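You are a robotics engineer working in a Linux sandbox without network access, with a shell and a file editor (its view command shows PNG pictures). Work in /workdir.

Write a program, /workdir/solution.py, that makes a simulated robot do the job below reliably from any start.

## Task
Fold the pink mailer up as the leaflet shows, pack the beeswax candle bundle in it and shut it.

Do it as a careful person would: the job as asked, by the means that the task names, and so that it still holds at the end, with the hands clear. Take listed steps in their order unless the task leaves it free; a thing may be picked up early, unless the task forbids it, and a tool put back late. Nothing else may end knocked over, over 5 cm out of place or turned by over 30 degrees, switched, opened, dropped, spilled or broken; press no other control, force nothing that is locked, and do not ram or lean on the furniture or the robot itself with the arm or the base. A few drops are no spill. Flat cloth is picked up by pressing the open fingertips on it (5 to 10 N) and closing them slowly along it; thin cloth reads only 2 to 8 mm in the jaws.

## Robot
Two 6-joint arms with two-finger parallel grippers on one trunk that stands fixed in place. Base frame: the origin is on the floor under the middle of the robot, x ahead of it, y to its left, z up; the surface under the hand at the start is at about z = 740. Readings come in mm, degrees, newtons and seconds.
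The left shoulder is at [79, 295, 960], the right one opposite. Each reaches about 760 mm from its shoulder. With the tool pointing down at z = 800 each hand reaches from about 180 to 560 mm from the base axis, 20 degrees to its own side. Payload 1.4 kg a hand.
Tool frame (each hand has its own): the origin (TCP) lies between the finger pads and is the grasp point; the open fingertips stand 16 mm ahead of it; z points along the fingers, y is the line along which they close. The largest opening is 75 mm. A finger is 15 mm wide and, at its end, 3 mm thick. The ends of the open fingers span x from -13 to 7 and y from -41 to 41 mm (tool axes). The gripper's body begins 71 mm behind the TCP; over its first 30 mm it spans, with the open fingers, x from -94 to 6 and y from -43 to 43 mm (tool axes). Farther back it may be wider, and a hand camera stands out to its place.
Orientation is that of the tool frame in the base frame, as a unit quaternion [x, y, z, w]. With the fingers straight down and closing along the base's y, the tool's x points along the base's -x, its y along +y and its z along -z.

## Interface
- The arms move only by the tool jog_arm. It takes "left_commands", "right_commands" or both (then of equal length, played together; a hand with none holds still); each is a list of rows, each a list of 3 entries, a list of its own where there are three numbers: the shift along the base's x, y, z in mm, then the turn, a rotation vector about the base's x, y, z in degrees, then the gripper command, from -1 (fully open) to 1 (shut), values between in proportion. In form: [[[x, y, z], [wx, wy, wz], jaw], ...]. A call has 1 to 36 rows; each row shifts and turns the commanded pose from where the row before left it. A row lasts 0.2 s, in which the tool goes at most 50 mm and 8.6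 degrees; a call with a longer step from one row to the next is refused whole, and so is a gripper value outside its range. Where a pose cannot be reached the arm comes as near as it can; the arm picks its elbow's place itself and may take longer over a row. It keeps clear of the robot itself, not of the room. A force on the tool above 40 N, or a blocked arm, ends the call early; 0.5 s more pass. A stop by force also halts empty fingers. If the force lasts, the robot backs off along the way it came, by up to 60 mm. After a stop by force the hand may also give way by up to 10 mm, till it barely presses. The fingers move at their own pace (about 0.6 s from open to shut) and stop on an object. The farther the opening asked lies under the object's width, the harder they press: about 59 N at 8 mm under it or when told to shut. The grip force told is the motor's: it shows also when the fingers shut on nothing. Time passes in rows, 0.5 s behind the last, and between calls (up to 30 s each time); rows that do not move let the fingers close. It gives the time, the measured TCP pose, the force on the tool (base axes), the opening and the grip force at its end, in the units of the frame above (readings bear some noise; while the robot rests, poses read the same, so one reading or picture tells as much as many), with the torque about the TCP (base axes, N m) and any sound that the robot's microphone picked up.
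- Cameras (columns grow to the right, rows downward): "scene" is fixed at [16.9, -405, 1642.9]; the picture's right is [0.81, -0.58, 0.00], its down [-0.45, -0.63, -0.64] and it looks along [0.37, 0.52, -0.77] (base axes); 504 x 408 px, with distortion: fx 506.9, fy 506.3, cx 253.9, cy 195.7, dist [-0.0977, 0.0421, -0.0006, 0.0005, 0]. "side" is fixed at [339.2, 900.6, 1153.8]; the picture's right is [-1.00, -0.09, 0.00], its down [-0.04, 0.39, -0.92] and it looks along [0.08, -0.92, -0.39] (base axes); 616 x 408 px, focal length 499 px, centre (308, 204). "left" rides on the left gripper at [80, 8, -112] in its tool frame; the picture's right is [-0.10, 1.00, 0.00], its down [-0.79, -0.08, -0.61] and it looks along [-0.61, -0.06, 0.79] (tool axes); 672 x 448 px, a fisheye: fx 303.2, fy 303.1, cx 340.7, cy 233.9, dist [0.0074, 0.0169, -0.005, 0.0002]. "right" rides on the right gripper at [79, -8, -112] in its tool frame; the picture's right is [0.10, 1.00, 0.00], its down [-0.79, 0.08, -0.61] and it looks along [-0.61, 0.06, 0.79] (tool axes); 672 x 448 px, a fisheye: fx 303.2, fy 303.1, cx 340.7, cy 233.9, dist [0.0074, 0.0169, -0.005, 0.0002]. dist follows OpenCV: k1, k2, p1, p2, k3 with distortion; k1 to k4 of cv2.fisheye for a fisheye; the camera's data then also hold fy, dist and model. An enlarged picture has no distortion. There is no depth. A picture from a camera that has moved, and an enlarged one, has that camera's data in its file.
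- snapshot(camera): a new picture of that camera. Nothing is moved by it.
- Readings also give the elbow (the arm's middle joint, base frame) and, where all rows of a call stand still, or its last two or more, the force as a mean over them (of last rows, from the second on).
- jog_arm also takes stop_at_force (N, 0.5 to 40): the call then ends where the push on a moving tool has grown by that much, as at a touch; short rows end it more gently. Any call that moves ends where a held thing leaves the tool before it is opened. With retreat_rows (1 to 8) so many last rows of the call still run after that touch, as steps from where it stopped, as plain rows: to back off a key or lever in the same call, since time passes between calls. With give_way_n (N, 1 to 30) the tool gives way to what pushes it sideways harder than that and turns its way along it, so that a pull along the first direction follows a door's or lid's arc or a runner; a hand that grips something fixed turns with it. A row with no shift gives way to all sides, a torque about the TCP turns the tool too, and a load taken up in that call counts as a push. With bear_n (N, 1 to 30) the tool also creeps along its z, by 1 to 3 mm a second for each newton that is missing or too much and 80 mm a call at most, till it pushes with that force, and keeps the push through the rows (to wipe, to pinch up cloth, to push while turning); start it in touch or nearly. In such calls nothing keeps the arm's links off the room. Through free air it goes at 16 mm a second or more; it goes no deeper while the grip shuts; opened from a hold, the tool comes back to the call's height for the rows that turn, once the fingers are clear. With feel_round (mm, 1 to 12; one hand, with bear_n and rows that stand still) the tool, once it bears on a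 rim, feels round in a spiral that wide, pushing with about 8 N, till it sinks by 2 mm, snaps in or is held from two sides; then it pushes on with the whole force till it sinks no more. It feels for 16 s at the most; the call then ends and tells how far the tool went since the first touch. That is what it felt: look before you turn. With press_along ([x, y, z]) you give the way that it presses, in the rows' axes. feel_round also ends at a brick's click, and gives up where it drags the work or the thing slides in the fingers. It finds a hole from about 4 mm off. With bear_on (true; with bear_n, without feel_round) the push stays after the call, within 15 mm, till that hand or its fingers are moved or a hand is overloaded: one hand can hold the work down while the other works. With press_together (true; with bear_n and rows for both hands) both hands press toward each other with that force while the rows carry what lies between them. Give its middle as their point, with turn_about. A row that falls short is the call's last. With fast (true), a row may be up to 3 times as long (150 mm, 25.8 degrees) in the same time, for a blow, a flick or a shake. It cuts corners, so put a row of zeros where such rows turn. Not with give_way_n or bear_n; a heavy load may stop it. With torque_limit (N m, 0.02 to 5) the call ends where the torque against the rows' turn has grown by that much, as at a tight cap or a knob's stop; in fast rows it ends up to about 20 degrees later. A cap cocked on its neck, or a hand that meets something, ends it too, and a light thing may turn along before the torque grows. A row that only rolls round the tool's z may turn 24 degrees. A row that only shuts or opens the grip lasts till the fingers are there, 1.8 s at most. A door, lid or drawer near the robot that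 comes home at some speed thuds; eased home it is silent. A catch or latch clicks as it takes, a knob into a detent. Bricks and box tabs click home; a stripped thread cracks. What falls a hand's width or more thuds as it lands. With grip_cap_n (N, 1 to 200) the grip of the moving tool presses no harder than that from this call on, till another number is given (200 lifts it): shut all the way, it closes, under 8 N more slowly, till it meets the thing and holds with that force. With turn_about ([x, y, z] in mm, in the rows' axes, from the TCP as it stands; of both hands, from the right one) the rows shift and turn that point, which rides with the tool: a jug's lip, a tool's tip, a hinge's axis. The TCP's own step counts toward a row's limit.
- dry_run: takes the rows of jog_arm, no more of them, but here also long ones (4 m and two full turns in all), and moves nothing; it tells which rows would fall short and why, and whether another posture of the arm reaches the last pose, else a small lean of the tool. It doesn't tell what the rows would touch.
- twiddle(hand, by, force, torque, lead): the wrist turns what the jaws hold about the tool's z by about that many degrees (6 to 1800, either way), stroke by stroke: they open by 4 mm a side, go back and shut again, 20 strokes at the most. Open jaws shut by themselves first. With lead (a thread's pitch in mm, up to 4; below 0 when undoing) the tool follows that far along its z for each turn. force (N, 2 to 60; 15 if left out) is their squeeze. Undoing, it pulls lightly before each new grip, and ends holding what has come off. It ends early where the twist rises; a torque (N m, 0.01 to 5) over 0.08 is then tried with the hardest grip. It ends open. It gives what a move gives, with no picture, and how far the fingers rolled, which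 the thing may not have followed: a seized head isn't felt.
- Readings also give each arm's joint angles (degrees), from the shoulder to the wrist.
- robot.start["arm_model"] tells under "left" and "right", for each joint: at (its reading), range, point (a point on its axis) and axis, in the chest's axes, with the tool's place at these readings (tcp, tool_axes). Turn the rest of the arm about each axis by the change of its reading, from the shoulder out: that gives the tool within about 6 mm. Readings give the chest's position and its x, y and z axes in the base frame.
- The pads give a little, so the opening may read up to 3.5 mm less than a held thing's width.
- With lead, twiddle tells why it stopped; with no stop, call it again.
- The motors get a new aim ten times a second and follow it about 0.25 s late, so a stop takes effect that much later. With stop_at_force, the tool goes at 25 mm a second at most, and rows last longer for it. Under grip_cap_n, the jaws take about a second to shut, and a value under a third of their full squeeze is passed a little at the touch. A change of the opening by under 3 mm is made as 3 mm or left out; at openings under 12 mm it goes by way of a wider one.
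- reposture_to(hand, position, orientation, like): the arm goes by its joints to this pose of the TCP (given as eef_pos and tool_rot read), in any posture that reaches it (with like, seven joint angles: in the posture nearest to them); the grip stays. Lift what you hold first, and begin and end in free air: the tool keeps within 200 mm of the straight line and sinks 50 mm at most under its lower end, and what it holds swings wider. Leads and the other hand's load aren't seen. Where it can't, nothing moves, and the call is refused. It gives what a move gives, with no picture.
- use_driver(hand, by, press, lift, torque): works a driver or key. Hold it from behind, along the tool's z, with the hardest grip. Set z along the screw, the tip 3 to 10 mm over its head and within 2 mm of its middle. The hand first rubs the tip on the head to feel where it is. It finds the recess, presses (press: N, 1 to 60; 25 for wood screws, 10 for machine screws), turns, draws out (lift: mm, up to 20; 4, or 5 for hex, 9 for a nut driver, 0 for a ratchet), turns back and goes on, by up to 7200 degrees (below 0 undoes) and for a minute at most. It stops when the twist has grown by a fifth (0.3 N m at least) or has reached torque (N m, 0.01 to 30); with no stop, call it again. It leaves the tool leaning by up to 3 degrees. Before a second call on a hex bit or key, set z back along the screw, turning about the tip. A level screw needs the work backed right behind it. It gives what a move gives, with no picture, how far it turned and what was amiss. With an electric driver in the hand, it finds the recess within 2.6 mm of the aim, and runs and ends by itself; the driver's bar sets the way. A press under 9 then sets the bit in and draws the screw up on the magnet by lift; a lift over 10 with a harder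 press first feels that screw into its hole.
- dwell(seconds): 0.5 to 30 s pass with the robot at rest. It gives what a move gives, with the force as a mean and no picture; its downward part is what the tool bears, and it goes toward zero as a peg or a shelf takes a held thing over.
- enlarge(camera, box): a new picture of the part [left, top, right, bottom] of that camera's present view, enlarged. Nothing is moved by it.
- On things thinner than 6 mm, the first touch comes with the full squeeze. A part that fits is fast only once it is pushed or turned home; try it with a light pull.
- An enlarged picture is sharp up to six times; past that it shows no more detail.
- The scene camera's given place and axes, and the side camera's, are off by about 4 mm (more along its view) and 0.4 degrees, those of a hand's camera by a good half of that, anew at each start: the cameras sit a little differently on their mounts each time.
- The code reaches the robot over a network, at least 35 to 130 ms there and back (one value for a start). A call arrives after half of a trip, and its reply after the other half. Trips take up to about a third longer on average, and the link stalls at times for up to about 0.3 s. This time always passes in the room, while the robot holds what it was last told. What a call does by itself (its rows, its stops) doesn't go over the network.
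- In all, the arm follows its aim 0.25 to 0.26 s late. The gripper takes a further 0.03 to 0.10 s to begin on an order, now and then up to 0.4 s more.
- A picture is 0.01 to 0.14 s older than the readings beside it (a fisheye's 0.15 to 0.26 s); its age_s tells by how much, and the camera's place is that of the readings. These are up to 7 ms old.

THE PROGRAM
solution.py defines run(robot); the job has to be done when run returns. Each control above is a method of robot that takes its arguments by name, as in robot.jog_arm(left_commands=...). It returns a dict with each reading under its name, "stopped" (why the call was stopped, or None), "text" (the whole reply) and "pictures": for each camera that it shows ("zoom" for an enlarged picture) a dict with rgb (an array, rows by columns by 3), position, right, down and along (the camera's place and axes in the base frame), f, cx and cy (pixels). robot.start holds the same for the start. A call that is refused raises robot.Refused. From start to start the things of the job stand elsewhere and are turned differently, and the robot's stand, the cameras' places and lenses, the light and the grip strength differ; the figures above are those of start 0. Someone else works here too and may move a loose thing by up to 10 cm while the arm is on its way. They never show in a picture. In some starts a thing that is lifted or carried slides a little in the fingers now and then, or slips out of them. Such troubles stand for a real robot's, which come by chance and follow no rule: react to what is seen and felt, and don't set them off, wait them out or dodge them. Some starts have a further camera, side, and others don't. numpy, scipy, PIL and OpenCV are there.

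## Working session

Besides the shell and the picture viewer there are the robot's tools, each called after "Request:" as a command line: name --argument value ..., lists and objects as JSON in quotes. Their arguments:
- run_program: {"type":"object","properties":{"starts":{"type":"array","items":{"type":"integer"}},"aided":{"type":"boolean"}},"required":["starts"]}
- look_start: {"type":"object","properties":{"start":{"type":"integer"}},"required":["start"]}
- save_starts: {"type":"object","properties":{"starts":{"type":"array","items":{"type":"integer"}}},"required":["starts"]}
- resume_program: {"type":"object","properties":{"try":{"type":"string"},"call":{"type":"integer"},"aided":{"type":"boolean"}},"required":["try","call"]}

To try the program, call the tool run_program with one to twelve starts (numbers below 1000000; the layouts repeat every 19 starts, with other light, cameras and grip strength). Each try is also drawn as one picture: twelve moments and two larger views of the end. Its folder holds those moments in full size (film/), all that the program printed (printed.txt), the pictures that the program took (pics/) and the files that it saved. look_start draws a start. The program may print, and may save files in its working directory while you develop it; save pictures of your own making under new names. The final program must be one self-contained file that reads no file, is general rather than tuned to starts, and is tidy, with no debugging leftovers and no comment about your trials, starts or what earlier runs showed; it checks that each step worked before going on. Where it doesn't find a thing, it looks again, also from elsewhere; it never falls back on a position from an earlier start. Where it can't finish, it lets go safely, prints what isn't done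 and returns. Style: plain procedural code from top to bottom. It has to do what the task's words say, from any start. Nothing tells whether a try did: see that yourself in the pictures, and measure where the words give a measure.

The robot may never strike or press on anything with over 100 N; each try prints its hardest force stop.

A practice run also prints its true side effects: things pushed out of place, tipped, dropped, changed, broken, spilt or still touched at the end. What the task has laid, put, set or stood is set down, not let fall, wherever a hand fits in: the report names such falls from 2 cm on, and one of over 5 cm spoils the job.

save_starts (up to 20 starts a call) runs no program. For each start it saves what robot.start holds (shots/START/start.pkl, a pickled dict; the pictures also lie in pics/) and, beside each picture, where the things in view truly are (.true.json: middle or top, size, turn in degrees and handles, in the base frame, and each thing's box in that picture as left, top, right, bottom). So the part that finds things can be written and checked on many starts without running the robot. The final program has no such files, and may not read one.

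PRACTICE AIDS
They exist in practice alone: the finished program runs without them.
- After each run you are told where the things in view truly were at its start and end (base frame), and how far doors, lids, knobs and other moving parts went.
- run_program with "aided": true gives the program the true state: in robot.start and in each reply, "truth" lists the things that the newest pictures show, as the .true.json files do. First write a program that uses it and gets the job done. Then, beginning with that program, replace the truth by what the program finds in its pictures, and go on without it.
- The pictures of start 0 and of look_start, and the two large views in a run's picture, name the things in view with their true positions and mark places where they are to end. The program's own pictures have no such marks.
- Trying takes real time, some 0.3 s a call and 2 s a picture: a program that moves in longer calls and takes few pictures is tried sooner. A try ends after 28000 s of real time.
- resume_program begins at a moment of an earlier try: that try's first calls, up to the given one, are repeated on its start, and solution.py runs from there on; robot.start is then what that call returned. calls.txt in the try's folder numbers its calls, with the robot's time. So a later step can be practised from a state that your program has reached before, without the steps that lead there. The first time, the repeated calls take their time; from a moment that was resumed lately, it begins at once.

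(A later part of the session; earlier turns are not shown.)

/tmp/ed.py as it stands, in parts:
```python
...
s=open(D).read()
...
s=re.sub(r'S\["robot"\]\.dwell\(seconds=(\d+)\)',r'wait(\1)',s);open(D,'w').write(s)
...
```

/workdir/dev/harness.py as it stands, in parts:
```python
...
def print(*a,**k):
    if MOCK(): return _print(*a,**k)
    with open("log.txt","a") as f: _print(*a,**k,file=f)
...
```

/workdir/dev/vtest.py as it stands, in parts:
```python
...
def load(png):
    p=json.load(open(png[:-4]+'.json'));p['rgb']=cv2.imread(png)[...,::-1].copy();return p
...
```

View /workdir/m.png

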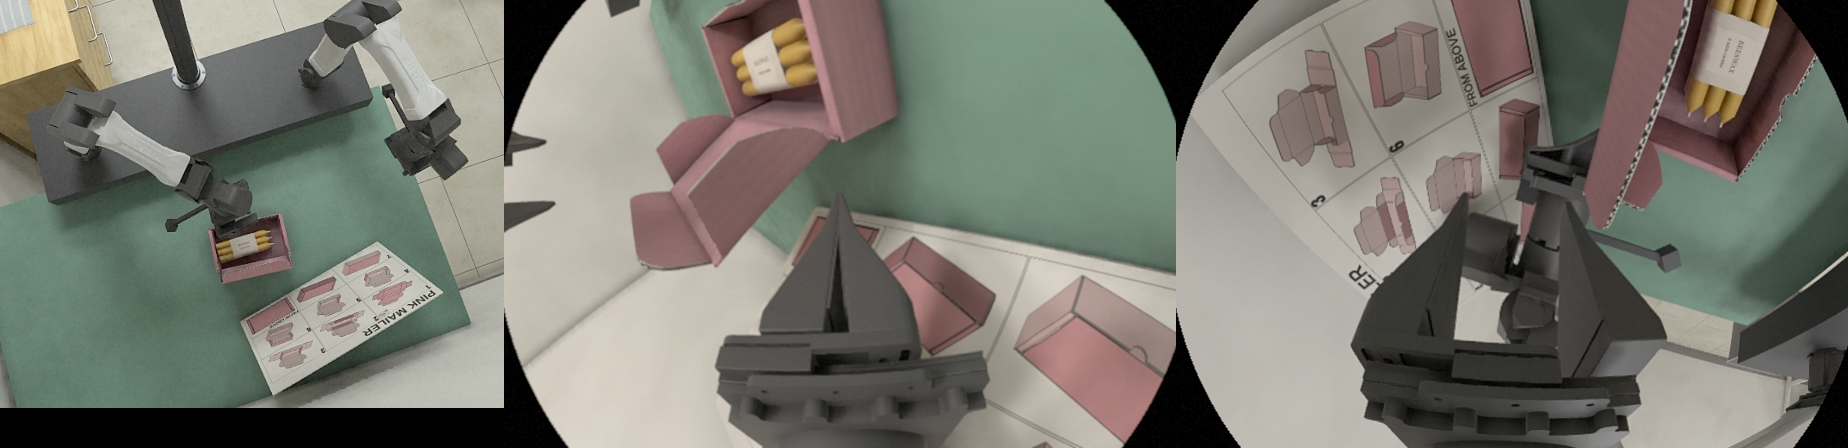

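```bash
cd /workdir && cat > dev/drift.py <<'E'
import pickle,glob,sys,os,numpy as np
for d in sorted(glob.glob(sys.argv[1]),key=lambda s:int(s.split('start')[1])):
    F=sorted((pickle.load(open(f,'rb')) for f in glob.glob(d+'/ck_*.pkl')),key=lambda c:c[0])
    print(d.split('start')[1].rjust(2),*[f"{c[1][:7]}:{c[4]['true']['box'][0]:.0f},{c[4]['true']['box'][1]:.0f},{c[4]['true']['box'][3]:.0f}" for c in F[3:] if c[1] not in('cal2',)])
E
python3 dev/drift.py 'runs/095_*'; for s in 4 15; do python3 - <<E
import pickle,glob
o=[]
for f in sorted(glob.glob('runs/095_start$s/see_*.pkl'))[-24:]:
    A,B,p,T=pickle.load(open(f,'rb'));o.append(f"{f[-7:-4]}{p['name'][0]}:{T['box'][0]:.0f},{T['box'][1]:.0f},{T['box'][3]:.0f} w{T['left wing']:.0f}/{T['right wing']:.0f}l{T['lid']:.0f}")
print(*o)
E
done
```

```text
 0 bring_b:302,80,2 raise_f:303,82,4 raise_b:298,93,3 raise_b:301,91,3 turn_ma:378,2,-89 ears1:380,4,-89 fold_ea:382,2,-89 side1:390,-2,-87 side2:393,2,-87 fold_li:384,-12,-90 pack_bu:384,-11,-90 close_m:382,-11,-87
 1 bring_b:295,83,1 raise_f:295,86,2 raise_b:292,77,2 raise_b:295,76,2 turn_ma:377,0,-90 ears1:378,1,-89 fold_ea:379,1,-90 side1:383,-2,-89 side2:385,0,-89 fold_li:402,-6,-89 pack_bu:401,3,-93 close_m:419,-23,-105
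 2 bring_b:294,61,0 raise_f:299,82,2 raise_b:289,82,0 raise_b:290,81,0 turn_ma:387,6,-89 ears1:388,7,-89 fold_ea:391,4,-89 side1:386,-8,-90 side2:390,-3,-90 fold_li:406,-9,-89 pack_bu:409,14,-96 close_m:396,7,-91
 3 bring_b:295,61,0 raise_f:294,129,2
 4 bring_b:289,70,1 raise_f:293,89,4 raise_b:290,84,4 raise_b:293,81,4 turn_ma:380,-2,-89 ears1:382,-1,-89 fold_ea:385,-3,-89 side1:387,-6,-89 side2:389,-3,-89 fold_li:403,-10,-89 pack_bu:405,4,-94 close_m:408,4,-92
 6 bring_b:287,66,1 raise_f:291,95,3
 7 bring_b:302,70,-1 raise_f:300,72,1 raise_b:297,64,1 raise_b:298,62,1 turn_ma:380,7,-89 ears1:381,8,-88 fold_ea:383,6,-89 side1:385,4,-89 side2:388,9,-88 fold_li:400,5,-88 pack_bu:400,5,-89 close_m:336,-68,-109
 9 bring_b:297,62,0 raise_f:297,80,1 raise_b:292,78,0 raise_b:296,77,0 turn_ma:386,6,-89 ears1:387,7,-89 fold_ea:389,5,-89 side1:395,-3,-89 side2:398,-1,-89 fold_li:402,-7,-93 pack_bu:385,16,-94 close_m:391,18,-93
13 bring_b:285,67,-2 raise_f:289,89,-1 raise_b:287,87,-1 raise_b:297,84,-1 turn_ma:379,5,-89 ears1:381,7,-89 fold_ea:383,5,-89 side1:384,4,-89 side2:388,7,-89 fold_li:407,0,-90 pack_bu:375,-1,-92 close_m:379,-1,-89
14 bring_b:327,59,1 raise_f:328,76,0 raise_b:326,72,0 raise_b:329,71,2 turn_ma:377,12,-89 ears1:378,12,-89 fold_ea:381,10,-89 side1:383,8,-89 side2:387,14,-89 fold_li:389,13,-84 pack_bu:388,11,-84
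15 bring_b:311,81,1 raise_f:309,83,3 raise_b:302,83,2 raise_b:308,82,3 turn_ma:387,1,-89 ears1:389,3,-89 fold_ea:390,2,-89 side1:392,1,-89 side2:393,3,-89 fold_li:406,2,-90 pack_bu:405,1,-90 close_m:403,1,-88
17 bring_b:297,76,1 raise_f:298,76,3 raise_b:293,77,3 raise_b:294,74,4 turn_ma:376,5,-89 ears1:378,7,-89 fold_ea:380,6,-89 side1:389,-9,-87 side2:374,6,-90 fold_li:393,-3,-91 pack_bu:391,-3,-93 close_m:387,-3,-89
087r:386,-4,-89 w5/24l5 088r:387,-6,-89 w5/14l5 089r:386,-5,-89 w5/14l5 090l:386,-5,-89 w4/14l5 091l:387,-5,-89 w4/14l5 092l:387,-5,-89 w4/14l5 093l:387,-4,-89 w4/14l5 094l:387,-4,-89 w4/14l5 095l:389,-3,-89 w4/14l5 096r:388,-3,-89 w4/14l5 097l:388,-3,-89 w4/14l5 098l:389,-2,-89 w88/14l4 099l:389,-2,-89 w88/14l4 100r:389,-3,-89 w88/14l4 101r:390,-3,-89 w88/88l4 102l:390,-3,-89 w88/88l4 103r:398,-7,-91 w88/88l6 104r:403,-10,-89 w88/88l-16 105r:405,4,-94 w88/88l-15 106r:405,4,-94 w88/88l-15 107s:405,4,-94 w88/88l-15 108r:405,4,-94 w88/88l-15 109l:405,4,-94 w88/88l-15 110r:405,4,-94 w88/88l-15
057r:390,2,-89 w1/1l3 058r:390,2,-89 w1/1l3 059r:390,1,-89 w1/1l3 060r:390,1,-89 w1/1l3 061r:392,1,-89 w1/1l3 062r:391,1,-89 w1/1l3 063l:391,1,-89 w1/1l3 064l:392,1,-89 w1/1l3 065l:392,1,-89 w1/1l3 066l:392,2,-89 w1/1l3 067l:392,2,-89 w1/1l3 068l:393,3,-89 w1/1l3 069r:393,4,-89 w1/1l3 070l:395,5,-89 w1/1l3 071l:396,5,-89 w88/1l1 072l:396,6,-89 w88/1l1 073r:396,6,-89 w88/1l1 074r:397,5,-89 w88/90l1 075l:397,5,-89 w88/90l1 076r:403,3,-91 w88/90l3 077r:406,2,-90 w88/90l-17 078r:405,1,-90 w88/90l-16 079l:405,1,-90 w88/90l-16 080r:403,0,-89 w88/90l-16
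```

```bash
cd /workdir && cat dev/p1.py; for d in runs/094_*; do grep -E 'g[0-9]+ .*g[0-9]+' $d/log.txt | cut -c1-170 | sed "s/^/${d##*start} /"; done | head -30; grep -hE '^w-?[0-9]' runs/095_*/log.txt | awk '{print $1,$2,$3,$4,$5,$6,$7,$8,$9,$10,$11,$12,$13}' | awk '$2+0<5 && $2+0>=0' | sort -k9 | cut -c1-100
```

```text
def trial(hand,flap,inward,cap,share,t0,press=22,inset=17):
    wide=flap["length"]+6+inset;span=flap['length']
    P=lambda tilt,gap,z,pr=0,sh=1.0,inw=0: pinch_pose(flap,tilt,gap,z,pr,sh,inset,inw)
    hover(hand, lambda: P(0, wide, 70))
    move({hand: [P(t0, wide, 25)]})
    move({hand: [P(t0, wide, 7)]}, step=7, free=True)
    move({hand: [P(t0, wide, 3), P(t0, wide, 1, 10, 0.5)]}, step=3)
    pressed = P(t0, span + inset, 1, press, share, inward)
    move({hand: [P(t0, span + inset, 1, 10, 0.5), pressed]})
    move({hand: [dict(pressed, gap=span + inset-7)]}, rest=0, grip_cap_n=cap)
    print('TRIAL',inward,cap,share,t0,press,inset)
    def rep(tag):
        tip,tool=measured(hand);A=box_frame()[0];y=tool[:,1]@A;y=y*np.sign(-y[1]);w=opening(hand);c=to_box(tip)
        F=np.array(S['reading'][hand+'_ft_force'])@A
        print(f"{tag:3} a={tru('front'):.1f} ez={51*sin(tru('front')):.1f} psi={np.degrees(np.arcsin(y[2])):.1f} out={(c+y*w/2)[1:]} in={(c-y*w/2)[1:]} w={w:.1f} g={S['reading'][hand+'_finger_force']:.0f} F={F[1:].round()} bv={to_box(np.array(S['true']['box'][:3]))[1]:.1f}")
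    rep(t0)
    for tilt in (0,3,6,9,12):
        move({hand: [dict(P(tilt, span + inset * cos(tilt), 1, press, 1, inward),gap=span+inset-18)]}, rest=0);rep(tilt)
    move({hand: [P(0, wide, 1, 8, 1), P(0, wide, 1, 3, 1)]},rest=2, grip_cap_n=200)
    move({hand: [P(0, wide, 4), P(0, wide, 70)]}, rest=2)
    bent('front',tru('front'),2)
def trials():
    hand,flap,rise=choose_handle((300,60,0));print(hand,flap)
    for v in ((7,15,.72,-2),(2,15,.72,-2),(2,15,.3,-3),(2,25,.5,-2),(7,25,.3,-3),(0,10,.5,-2)):
        try: trial(hand,flap,*v)
        except Trouble as t: print(t);release()
def run(robot): stages(robot,find_mailer,calibrate,trials)
w19.1,g9 3g16 6g15 10g14 0g0 a0 e[-1.3 19.7 -7.3] r[ 3.5 -0.1 -0.4]
w14.8,g14 3g14 6g12 10g11 13g10 0g0 a0 e[ 1.1 15 -3.8] r[ 2.5
w16.6,g14 3g14 7g13 11g12 14g10 18g14 22g11 26g9 10g0 a10 e[ 5.6 11.1
w18.2,g16 3g15 6g15 11g13 0g0 a0 e[ 0 17.1 -4.8] r[ 3.1 -0.5
w18.2,g15 3g15 7g14 11g13 13g14 0g0 a0 e[-2.5 18.8 -7 ] r[ 3.4
w16.1,g13 2g13 6g12 9g11 13g9 0g0 a0 e[ 2.4 15.2 -4.6] r[ 2.7
w17.2,g14 3g13 7g12 11g10 16g9 20g7 23g7 22g6 22g12 26g12 29g12 32g12 35g13
w17.6,g15 2g14 7g13 11g12 15g11 19g9 22g7 22g6 23g16 26g15 28g14 31g14 34g12
w17.2,g12 2g12 6g11 11g9 16g14 19g12 24g10 27g6 24g6 26g12 28g13 31g13 34g12
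w17.4,g14 2g14 6g14 10g12 14g10 18g9 22g14 26g10 28g6 9g0 a9 e[ 1.1
w16.3,g12 1g11 5g11 9g10 13g16 17g14 21g12 25g10 29g10 33g9 12g0 a12 e[-1
w15.8,g11 3g10 7g10 11g16 15g15 20g12 24g10 28g8 29g9 10g0 a10 e[ 1.4
w15.3,g14 3g14 7g13 11g12 15g11 20g9 24g8 25g5 2g0 a2 e[-2.4 -2 -7.4]
w17.0,g13 1g12 5g12 9g11 12g9 17g15 20g13 25g10 30g10 !! 88.8 ['stopped in
w16.8,g12 3g12 8g10 15g8 20g6 21g8 24g12 27g12 30g11 33g11 36g10 39g9 42g9
w17.0,g13 1g13 5g12 9g11 13g10 18g16 21g13 26g10 30g12 34g9 38g10 38g8 16g0
w16.4,g14 2g14 7g12 11g12 15g10 19g15 23g14 27g10 31g10 11g0 a11 e[-0.8 8.3
w13.7,g14 3g14 7g13 12g11 16g10 20g16 24g14 28g12 32g9 12g0 a12 e[ 0.4
w17.4,g14 3g14 7g13 11g11 15g9 20g12 24g9 28g13 32g9 36g8 36g8 33g6 36g11
w16.9,g14 3g13 7g12 11g11 16g9 20g14 24g12 28g15 32g9 37g10 37g7 34g16 36g16
w16.1,g14 3g14 7g13 11g11 15g10 20g15 24g12 28g10 33g10 13g0 a13 e[-0.9 -8.1
w17.1,g13 2g13 6g12 11g10 15g9 20g14 24g12 28g9 33g12 37g10 41g10 18g0 a18
w15.7,g10 3g10 7g9 12g13 15g12 20g10 24g13 28g11 33g8 35g7 34g7 33g14 35g14
w17.5,g15 3g14 8g14 12g12 16g11 21g15 25g13 29g9 33g9 37g9 38g2 16g0 a16
w17.5,g13 2g12 7g11 11g9 16g14 20g12 25g10 29g13 34g10 38g10 40g8 38g6 37g15
w16.8,g14 3g14 8g13 12g11 16g10 21g15 25g12 30g10 34g9 13g0 a13 e[ 0.4
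w15.6,g9 2g17 6g16 10g15 14g13 18g12 22g10 24g6 7g0 a7 e[ 1 13.3
w16.1,g14 2g13 6g13 11g12 14g10 19g13 22g11 26g7 7g0 a7 e[ 2.7 14.3
w15.5,g12 2g12 6g11 10g10 14g16 18g14 22g12 26g9 8g0 a8 e[ 1.9 10.1
w15.0,g14 2g13 7g12 10g11 14g9 19g9 23g10 21g4 8g0 a8 e[-12.5 2 -5.2]
w16.8,g13 2g13 6g12 10g11 14g14 18g14 22g11 26g9 9g0 a9 e[ 1.5 12.2
w16.5,g14 2g13 7g12 10g11 14g9 18g14 22g12 26g9 9g0 a9 e[ 2.4 11
w16.3,g11 2g11 6g10 11g14 14g12 16g9 16g14 3g0 a2 e[-3.7 0.9 -8.2] r[-0.1
w16.9,g9 3g9 7g15 11g14 14g12 18g10 20g7 5g0 a5 e[-9.5 3.5 -6.9] r[
w17.3,g14 2g15 6g14 10g12 14g11 18g8 22g11 6g0 a6 e[ 0.7 16.2 -7.5]
w17.0,g15 3g14 7g14 11g12 15g10 17g3 4g0 a4 e[-7.8 0.6 -6.5] r[ 0.6
w18.0,g16 2g15 7g14 10g13 14g12 !! 309.6 ['stopped in row 1 (left hand):
w17.0,g15 2g14 7g13 10g12 !! 202.2 ['stopped in row 1 (left hand): the
```

```bash
cd /workdir; wc src/*.py; cat src/a_model.py
```

```text
  197   932  7245 src/a_model.py
  290  1641 12975 src/b_arm.py
  317  2072 16396 src/c_vision.py
  760  4658 36049 src/d_steps.py
  179   760  6331 src/e_job.py
 1743 10063 78996 total
import re

import cv2
import numpy as np
from scipy.spatial.transform import Rotation

TABLE = 740.0
CARD = 2.6
PRESS = 22.0
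JOINTS = [0, 1, 3, 4, 5, 6]
STIFFNESS = np.array([80, 80, 80, 11.5, 10, 10])
TIP = np.array([0, 0, 16.0])
UP = np.array([0, 0, 1.0])
DOWN = np.diag([-1.0, 1, -1])
HAND_CORNERS = np.array([(x, y * k, z) for k in (-1, 1) for x, y, z in (
    (0, 38, 0), (-94, 50, -65), (6, 50, -65), (-94, 43, -100), (104, 22, -120), (104, 22, -155), (-73, 29, -150),
    (-73, 29, -215), (-15, 29, -215))])

S = {}
ARM = {}
BELIEF = {}


class Trouble(Exception):
    """A step that could not be done."""


# ---------------------------------------------------------------- rotations

def cross(a, b):
    return np.array([a[1] * b[2] - a[2] * b[1], a[2] * b[0] - a[0] * b[2], a[0] * b[1] - a[1] * b[0]])


def about(axis, radians):
    x, y, z = axis
    k = np.array([[0, -z, y], [z, 0, -x], [-y, x, 0]])
    return np.eye(3) + np.sin(radians) * k + (1 - np.cos(radians)) * k @ k


def yawed(degrees):
    return about(UP, np.radians(degrees))


def turned(vector):
    return Rotation.from_rotvec(np.radians(vector)).as_matrix()


def turn_of(matrix):
    return np.degrees(Rotation.from_matrix(matrix).as_rotvec())


def angle_about(axis, a, b):
    return np.arctan2(axis @ cross(a, b), a @ b - (a @ axis) * (b @ axis))


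def wrap(degrees):
    return (degrees + 180) % 360 - 180


def cos(degrees):
    return np.cos(np.radians(degrees))


def sin(degrees):
    return np.sin(np.radians(degrees))


# ---------------------------------------------------------------- the mailer

def both_halves(half):
    return half + [(-u, v) for u, v in half[::-1]]


def rim_of(outline):
    """Points along an outline, about 5 mm apart, and the way along it at each."""
    points, ways = [], []
    for a, b in zip(outline, np.roll(outline, -1, 0)):
        length = np.linalg.norm(b - a)
        count = int(length / 5.5)
        points += [a + (b - a) * (k + 0.5) / count for k in range(count)]
        ways += [(b - a) / length] * count
    return np.c_[points, np.full(len(points), CARD / 2)], np.c_[ways, np.zeros(len(ways))]


def covers(panel, points):
    """Which of these points of the flat blank lie on a panel."""
    u, v = np.clip((points[:, :2] + 275) * 2 + 0.5, 0, 1099).astype(int).T
    return panel["filled"][v, u] > 0


def build_panels():
    """Each panel's parent, crease (a point and the way out from it) and outline in the flat blank."""
    ear = [(92.4, 57.4), (139.3, 57.4), (143.2, 61.4), (143.2, 87.3), (118.3, 101.6), (92.4, 103.6)]
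    inner = [(153.7, 51.7), (203.7, 48.7), (203.7, 41), (206.7, 37), (206.7, 20), (203.7, 17)]
    wing = [(84.6, 108.7), (91.5, 109.7), (97.5, 113), (105.5, 119.5), (113.5, 129.6), (120.5, 141),
            (127.2, 153), (127.2, 189.7), (84.6, 204.3)]
    table = {
        "base": (None, (0, 0), (0, 1), both_halves([(95.7, -54), (95.7, 54)])),
        "front": ("base", (0, -54), (0, -1),
                  both_halves([(4, -95.2), (9.5, -100), (11, -105.4), (93.6, -105.4), (93.6, -54)])),
        "back": ("base", (0, 54), (0, 1), both_halves([(93.6, 54), (93.6, 104.9)])),
        "lid": ("back", (0, 104.9), (0, 1), both_halves([(85.7, 104.9), (85.7, 209.7)])),
        "tuck": ("lid", (0, 209.7), (0, 1),
                 both_halves([(80.4, 209.7), (80.4, 234), (78.6, 242.5), (74, 249.7), (66.8, 254.3), (58.4, 256)]))}
    for side, k in (("left", -1), ("right", 1)):
        for name, parent, crease, outline in (
                ("front ear", "front", 92.4, [(u, -v) for u, v in ear]),
                ("back ear", "back", 92.4, ear),
                ("wing", "lid", 84.6, wing),
                ("outer", "base", 95.7, [(95.7, -55.9), (146.7, -55.9), (146.7, 55.9), (95.7, 55.9)]),
                ("top", side + " outer", 146.7, [(146.7, -51.7), (153.7, -51.7), (153.7, 51.7), (146.7, 51.7)]),
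                ("inner", side + " top", 153.7, inner + [(u, -v) for u, v in inner[::-1]])):
            table[side + " " + name] = (parent, (k * crease, 0), (k, 0), [(k * u, v) for u, v in outline])
    panels = {}
    for name, (parent, crease, out, outline) in table.items():
        outline = np.array(outline, float)
        if cv2.contourArea(outline.astype("f4"), oriented=True) < 0:
            outline = outline[::-1]
        filled = cv2.fillPoly(np.zeros((1100, 1100), "u1"), [((outline + 275) * 32).astype("i4")], 1, shift=4)
        panels[name] = dict(parent=parent, crease=np.array([*crease, CARD / 2]), axis=cross((*out, 0), UP),
                            outline=outline, rim=rim_of(outline), filled=filled)
    for name, panel in panels.items():
        beside = panel["rim"][0] + 0.8 * np.cross(panel["rim"][1], UP)
        panel["cut"] = ~np.any([covers(neighbour, beside) for key, neighbour in panels.items()
                                if key == panel["parent"] or neighbour["parent"] == name], axis=0)
    return panels


PANELS = build_panels()
FOLDS = list(PANELS)[1:]


def hinges_of(name):
    """The panels whose creases carry this panel, its own among them."""
    return [] if name == "base" else hinges_of(PANELS[name]["parent"]) + [name]


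def panel_places():
    """For each panel the turn and shift that carry it from the flat blank to where it is in the base frame."""
    places = {"base": box_frame()}
    for name, panel in PANELS.items():
        if panel["parent"]:
            turn, shift = places[panel["parent"]]
            fold = about(panel["axis"], np.radians(angle(name)))
            places[name] = (turn @ fold, shift + turn @ (panel["crease"] - fold @ panel["crease"]))
    return places


# ---------------------------------------------------------------- what is believed

def start_belief():
    """One vector with a covariance holds the mailer's place and folds and the errors of cameras and arms."""
    spreads = {"place": [300, 300, 100], **{name: [0.5] for name in FOLDS}}
    for camera in ("scene", "side"):
        spreads[camera] = [3, 3, 6, 0.4, 0.4, 0.4]
    for hand in ("left", "right"):
        spreads.update({hand: [1.5, 1.5, 2.5, 0.25, 0.25, 0.25], hand + " joints": [1, 1.5, 2, 2.5, 2.5, 2.5],
                        hand + " shift": [6, 2, 2]})
    ends = np.cumsum([len(spread) for spread in spreads.values()])
    BELIEF.update(slot={name: slice(end - len(spread), end) for (name, spread), end in zip(spreads.items(), ends)},
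                  mean=np.zeros(ends[-1]), cov=np.diag(np.concatenate(list(spreads.values())) ** 2.0))


def value(name):
    return BELIEF["mean"][BELIEF["slot"][name]]


def doubt(name):
    return np.sqrt(np.diag(BELIEF["cov"])[BELIEF["slot"][name]])


def expect(name, mean, spread):
    """Something has changed: it is now about there, within that spread."""
    slot = BELIEF["slot"][name]
    BELIEF["mean"][slot] = mean
    BELIEF["cov"][slot, slot] += np.diag(np.ones(slot.stop - slot.start) * np.square(spread))


def angle(name):
    return value(name)[0]


def box_frame():
    x, y, yaw = value("place")
    return yawed(yaw), np.array([x, y, TABLE])


def from_box(point):
    axes, centre = box_frame()
    return centre + np.asarray(point, float) @ axes.T


def to_box(point):
    axes, centre = box_frame()
    return (point - centre) @ axes
```

```bash
cd /workdir; cat src/b_arm.py
```

```text
# ---------------------------------------------------------------- the arms

def read_pose(reading, hand):
    return np.array(reading[hand + "_eef_pos"]), Rotation.from_quat(reading[hand + "_tool_rot"]).as_matrix()


def read_joints(reading, hand):
    return np.radians(reading[hand + "_joint angles"])[JOINTS]


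def read_chain(start, hand):
    model = start["arm_model"][hand]
    chest, origin = np.array(start["chest axes"]).T, np.array(start["chest position"])
    axes = np.array(model["axis"])[JOINTS] @ chest.T
    axes /= np.linalg.norm(axes, axis=1)[:, None]
    points = np.array(model["point"])[JOINTS] @ chest.T + origin
    return dict(at=np.radians(model["at"])[JOINTS], range=np.radians(model["range"])[JOINTS], points=points,
                axes=axes, wrist=points[5] + axes[5] * ((points[4] - points[5]) @ axes[5]),
                tcp=chest @ np.array(model["tcp"]) + origin,
                tool=Rotation.from_matrix(chest @ np.array(model["tool_axes"]).T).as_matrix())


def forward(chain, q):
    """The TCP, the tool's axes, the Jacobian and a point on each joint's axis."""
    turn, shift, points, axes = np.eye(3), np.zeros(3), [], []
    for point, axis, angle in zip(chain["points"], chain["axes"], q - chain["at"]):
        points.append(turn @ point + shift)
        axes.append(turn @ axis)
        step = about(axis, angle)
        turn, shift = turn @ step, shift + turn @ (point - step @ point)
    tcp, points, axes = turn @ chain["tcp"] + shift, np.array(points), np.array(axes)
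    return tcp, turn @ chain["tool"], np.vstack([np.cross(axes, tcp - points).T, axes.T]), points


def inverse(chain, tcp, tool):
    """The joint angles for a pose, elbow up, or None beyond the arm's length."""
    axes, points = chain["axes"], chain["points"]
    turn = tool @ chain["tool"].T
    wrist = tcp + turn @ (chain["wrist"] - chain["tcp"])
    swing = angle_about(axes[0], chain["wrist"] - points[0], wrist - points[0])
    undo = about(axes[0], -swing)
    turn, wrist = undo @ turn, undo @ (wrist - points[0]) + points[0]
    along = turn @ axes[5]
    sway = np.sign(axes[1] @ cross(axes[4], axes[5])) * (
        np.arcsin(np.clip(axes[1] @ along, -1, 1)) - np.arcsin(axes[1] @ axes[5]))
    swayed = about(axes[4], sway)
    pitch = angle_about(axes[1], swayed @ axes[5], along)
    pitched = about(axes[1], pitch)
    roll = angle_about(axes[5], axes[4], (pitched @ swayed).T @ turn @ axes[4])
    span = wrist - pitched @ (chain["wrist"] - points[3]) - points[1]
    upper, lower = points[2] - points[1], points[3] - points[2]
    bend = (span @ span - upper @ upper - lower @ lower) / (2 * np.linalg.norm(upper) * np.linalg.norm(lower))
    if abs(bend) > 1:
        return None
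    elbow = np.arccos(bend) - angle_about(axes[1], upper, lower)
    shoulder = angle_about(axes[1], upper + about(axes[1], elbow) @ lower, span)
    q = chain["at"] + [swing, shoulder, elbow, pitch - shoulder - elbow, sway, roll]
    middle = chain["range"].mean(1)
    return (q - middle + np.pi) % (2 * np.pi) - np.pi + middle


def start_arms():
    S["clicks"] = 0
    for hand in ("left", "right"):
        reading = S["reading"]
        ARM[hand] = dict(chain=read_chain(reading, hand), command=read_pose(reading, hand),
                         q=read_joints(reading, hand), gap=75.0, push=np.zeros(6), heading=np.zeros(6),
                         strain=np.zeros(6), checks=3)


def fingertips(hand, q):
    tcp, tool = forward(ARM[hand]["chain"], q + np.radians(value(hand + " joints")))[:2]
    return tcp + value(hand + " shift") + tool @ TIP, tool


def measured(hand):
    return fingertips(hand, read_joints(S["reading"], hand))


def pose(tip, tool, gap=None, push=None):
    """A pose of the point between the fingertips, with the opening and the force and torque to exert there."""
    return dict(tip=np.array(tip, float), tool=tool, gap=gap, push=np.zeros(6) if push is None else push)


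def aimed(hand):
    arm = ARM[hand]
    return pose(*fingertips(hand, arm["q"]), arm["gap"], arm["push"])


def joints_for(hand, goal, spare=1.5):
    arm = ARM[hand]
    q = inverse(arm["chain"], goal["tip"] - value(hand + " shift") - goal["tool"] @ TIP, goal["tool"])
    if q is None:
        return None
    q = q - np.radians(value(hand + " joints"))
    low, high = arm["chain"]["range"].T
    return q if np.degrees(np.minimum(q - low, high - q).min()) > spare else None


def lead_of(arm):
    """How far the joints' command has to lead to make up for friction, sag and the wanted push."""
    tcp, tool, jacobian, points = forward(arm["chain"], arm["q"])
    weight = np.zeros(6)
    for joint, place, mass in ((1, points[1:3].mean(0), 1.5), (2, points[2:4].mean(0), 1.0), (3, points[4], 0.45),
                               (4, points[5], 0.4), (5, tcp + tool @ [-44, 0, -110], 0.7)):
        weight[:joint + 1] += (jacobian[3:].T * np.cross(place - points, -0.00981 * mass * UP)).sum(1)[:joint + 1]
    friction = np.array([0.3, 0.45, 0.1, 1, 1, 0.8]) + np.array([0, 0.115, 0.165, 0.3, 0.2, 0]) * abs(weight)
    sag = np.array([0, 0.025, 0.03, 0.08, 0, 0]) * weight
    force, torque = arm["push"][:3], arm["push"][3:] + cross(tool @ TIP, arm["push"][:3])
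    return (np.radians(friction * arm["heading"] - sag) + arm["strain"]
            + jacobian.T @ np.r_[force, torque] / 1000 / STIFFNESS)


def row_to(hand, goal):
    arm = ARM[hand]
    q = joints_for(hand, goal)
    if q is None:
        raise Trouble(f"the {hand} hand cannot reach {goal['tip'].round()}")
    arm["heading"] = np.clip(arm["heading"] + np.degrees(q - arm["q"]) * [12, 4, 5, 5, 5, 5], -1, 1)
    arm.update(q=q, push=goal["push"], gap=goal["gap"])
    tcp, tool = forward(arm["chain"], q + lead_of(arm))[:2]
    last_tcp, last_tool = arm["command"]
    shift, turn = tcp - last_tcp, turn_of(tool @ last_tool.T)
    excess = max(1, np.linalg.norm(shift) / 49, np.linalg.norm(turn) / 8.5)
    shift, turn = shift / excess, turn / excess
    arm["command"] = (last_tcp + shift, turned(turn) @ last_tool)
    return [shift.tolist(), turn.tolist(), float(np.clip(1 - goal["gap"] / 37.5, -1, 1))]


def in_steps(hand, goals, step, swivel):
    """The poses, one a row, on straight lines through the goals."""
    last, steps = aimed(hand), []
    for goal in goals:
        turn = turn_of(goal["tool"] @ last["tool"].T)
        gap = last["gap"] if goal["gap"] is None else goal["gap"]
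        count = 1 + int(max(np.linalg.norm(goal["tip"] - last["tip"]) / step, np.linalg.norm(turn) / swivel,
                            np.linalg.norm((goal["push"] - last["push"])[:3]) / 5))
        for part in np.arange(1, count + 1) / count:
            steps.append(pose(last["tip"] + part * (goal["tip"] - last["tip"]), turned(part * turn) @ last["tool"],
                              gap, last["push"] + part * (goal["push"] - last["push"])))
        last = steps[-1]
    return steps


def note(reading):
    """Keeps the newest readings and counts the clicks that were heard."""
    S["reading"] = reading
    S["clicks"] += "".join(re.findall(r"heard: .*", reading["text"])).count("click")
    return reading


def wait(seconds):
    note(S["robot"].dwell(seconds=seconds))


def check_way(hand, limit):
    if np.linalg.norm(measured(hand)[0] - aimed(hand)["tip"]) > limit:
        raise Trouble(f"something is in the way of the {hand} hand")


def check_command(hand):
    """In free air the hand's offset from its aim tells where the robot's command truly is, which a stop blurs."""
    arm = ARM[hand]
    check_way(hand, 30)
    ahead = np.clip(read_joints(S["reading"], hand) - arm["q"], -0.05, 0.05) * (abs(arm["heading"]) > 0.99)
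    shift, turn = np.split(forward(arm["chain"], arm["q"])[2] @ ahead * max(1 / (arm["checks"] + 1.2), 0.25), 2)
    tcp, tool = arm["command"]
    arm.update(command=(tcp + shift, turned(np.degrees(turn)) @ tool), checks=arm["checks"] + 1)


def move(ways, step=30, swivel=7, rest=1, free=False, holding=False, **options):
    """Takes the hands through their lists of poses together; free says that they end in free air.

    It goes on after a jolt on a resting hand, and after card has slipped off fingers that were not to hold it.
    """
    steps = {hand: in_steps(hand, goals, step, swivel) for hand, goals in ways.items()}
    first, count, jolts = 0, max(map(len, steps.values())) + rest, 0
    for hand, goals in steps.items():
        for goal in goals:
            if joints_for(hand, goal) is None:
                raise Trouble(f"the {hand} hand cannot reach {goal['tip'].round()}")
    while first < count:
        rows = {hand + "_commands": [row_to(hand, goals[min(k, len(goals) - 1)])
                                     for k in range(first, min(first + 36, count))]
                for hand, goals in steps.items()}
        reading = note(S["robot"].jog_arm(**rows, **options))
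        stop = reading["stopped"] or "out of reach" * ("out of reach" in reading["text"])
        if not stop:
            first += 36
            continue
        pressing = {hand: [aimed(hand)] for hand in ARM if hand not in ways and ARM[hand]["push"].any()}
        for hand, arm in ARM.items():
            q = np.clip(read_joints(reading, hand), *(arm["chain"]["range"] + [0.03, -0.03]).T)
            arm.update(command=read_pose(reading, hand), q=q, push=np.zeros(6), strain=np.zeros(6), checks=0)
        row = re.search(r"row (\d+) \((left|right) hand", stop)
        jolts += "left the tool" not in stop
        if not row or not (row[2] in pressing and jolts < 3 or "left the tool" in stop and not holding):
            raise Trouble(f"a move ended early: {stop}")
        if pressing:
            move(pressing)
        first += int(row[1])
        count = max(count, first + 1)
    if free:
        for hand in ways:
            check_command(hand)


def steer(hand, goals, step=5, limit=6):
    """Follows the poses closely against a load of up to so many newtons more than their push.

    After each short step the lag of the soft joints is added to their command, till the hand is next eased.
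    """
    arm = ARM[hand]
    most = limit * np.array([0.5, 0.5, 0.4, 0.2, 0.2, 0.06]) / STIFFNESS
    for goal in in_steps(hand, goals, step, 5):
        move({hand: [goal]}, rest=0)
        arm["strain"] = np.clip(arm["strain"] + 0.7 * (arm["q"] - read_joints(S["reading"], hand)), -most, most)


def ease(hand):
    ARM[hand]["strain"] = np.zeros(6)


def opening(hand):
    return S["reading"][hand + "_gripper_width"]


def lifted(goal, height):
    """That pose without its push and higher by so much."""
    return pose(goal["tip"] + height * UP, goal["tool"], goal["gap"])


def raised(hand, height, gap=None):
    return dict(lifted(aimed(hand), height), gap=gap)


def drawn_back(goal, length):
    """That pose without its push and drawn back along the fingers."""
    return pose(goal["tip"] - length * goal["tool"][:, 2], goal["tool"], goal["gap"])


def other(hand):
    return "right" if hand == "left" else "left"


def sign(hand):
    return 1 if hand == "left" else -1


def at(side, point, roll, lean=(0, 0), gap=0.0, finger=None, push=(0, 0, 0), share=1.0):
    """A pose in the mailer's axes, mirrored in u where side is -1.

    roll is the way that the fingers' slanted edges face, lean the way that the wrist leans in degrees.
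    With finger, a direction, the point and share of the push are those of the fingertip on that side.
    """
    flip, axes = np.array([side, 1, 1]), box_frame()[0]
    tilt = turned(cross(UP, np.array([*lean, 0]) * flip))
    tool = axes @ tilt @ yawed(90 + side * (roll - 90)) @ DOWN
    reach = np.zeros(3)
    if finger is not None:
        reach = tool[:, 1] * gap / 2 * np.sign(tool[:, 1] @ axes @ (np.array([*finger, 0]) * flip))
    force = axes @ (np.array(push) * flip)
    return pose(from_box(np.array(point) * flip) - reach, tool, gap, np.r_[force, cross(reach * share, force)])


def standing(hand, tip, heading, push):
    """Shut fingers on a point of the base frame; they lean as the reach asks."""
    home = np.array([60 - tip[0], sign(hand) * 300 - tip[1], 0])
    span = np.linalg.norm(home)
    slant = home / span * np.clip((span - 410) / 4, 0, 35) + [np.clip((300 - tip[0]) / 2.5, 0, 40), 0, 0]
    return pose(tip, turned(cross(UP, slant)) @ yawed(heading) @ DOWN, 0.0, np.r_[push, 0, 0, 0])


def within_reach(hand, goals):
    """Whether the joints allow all these poses and the hand's command keeps clear of the trunk's beam."""
    for goal in goals:
        q = joints_for(hand, goal, 3)
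        if q is None:
            return False
        tip, tool = fingertips(hand, q + lead_of(dict(ARM[hand], q=q, push=goal["push"], heading=0)))
        x, y, z = (tip + HAND_CORNERS @ tool.T).T
        if np.hypot(np.maximum(x - 150, 0), np.maximum(abs(z - 875) - 45, 0)).min() < 30:
            return False
    return True


def parked(hand):
    return pose((300, 400 if hand == "left" else -340, 930), yawed(sign(hand) * 10) @ DOWN)
```

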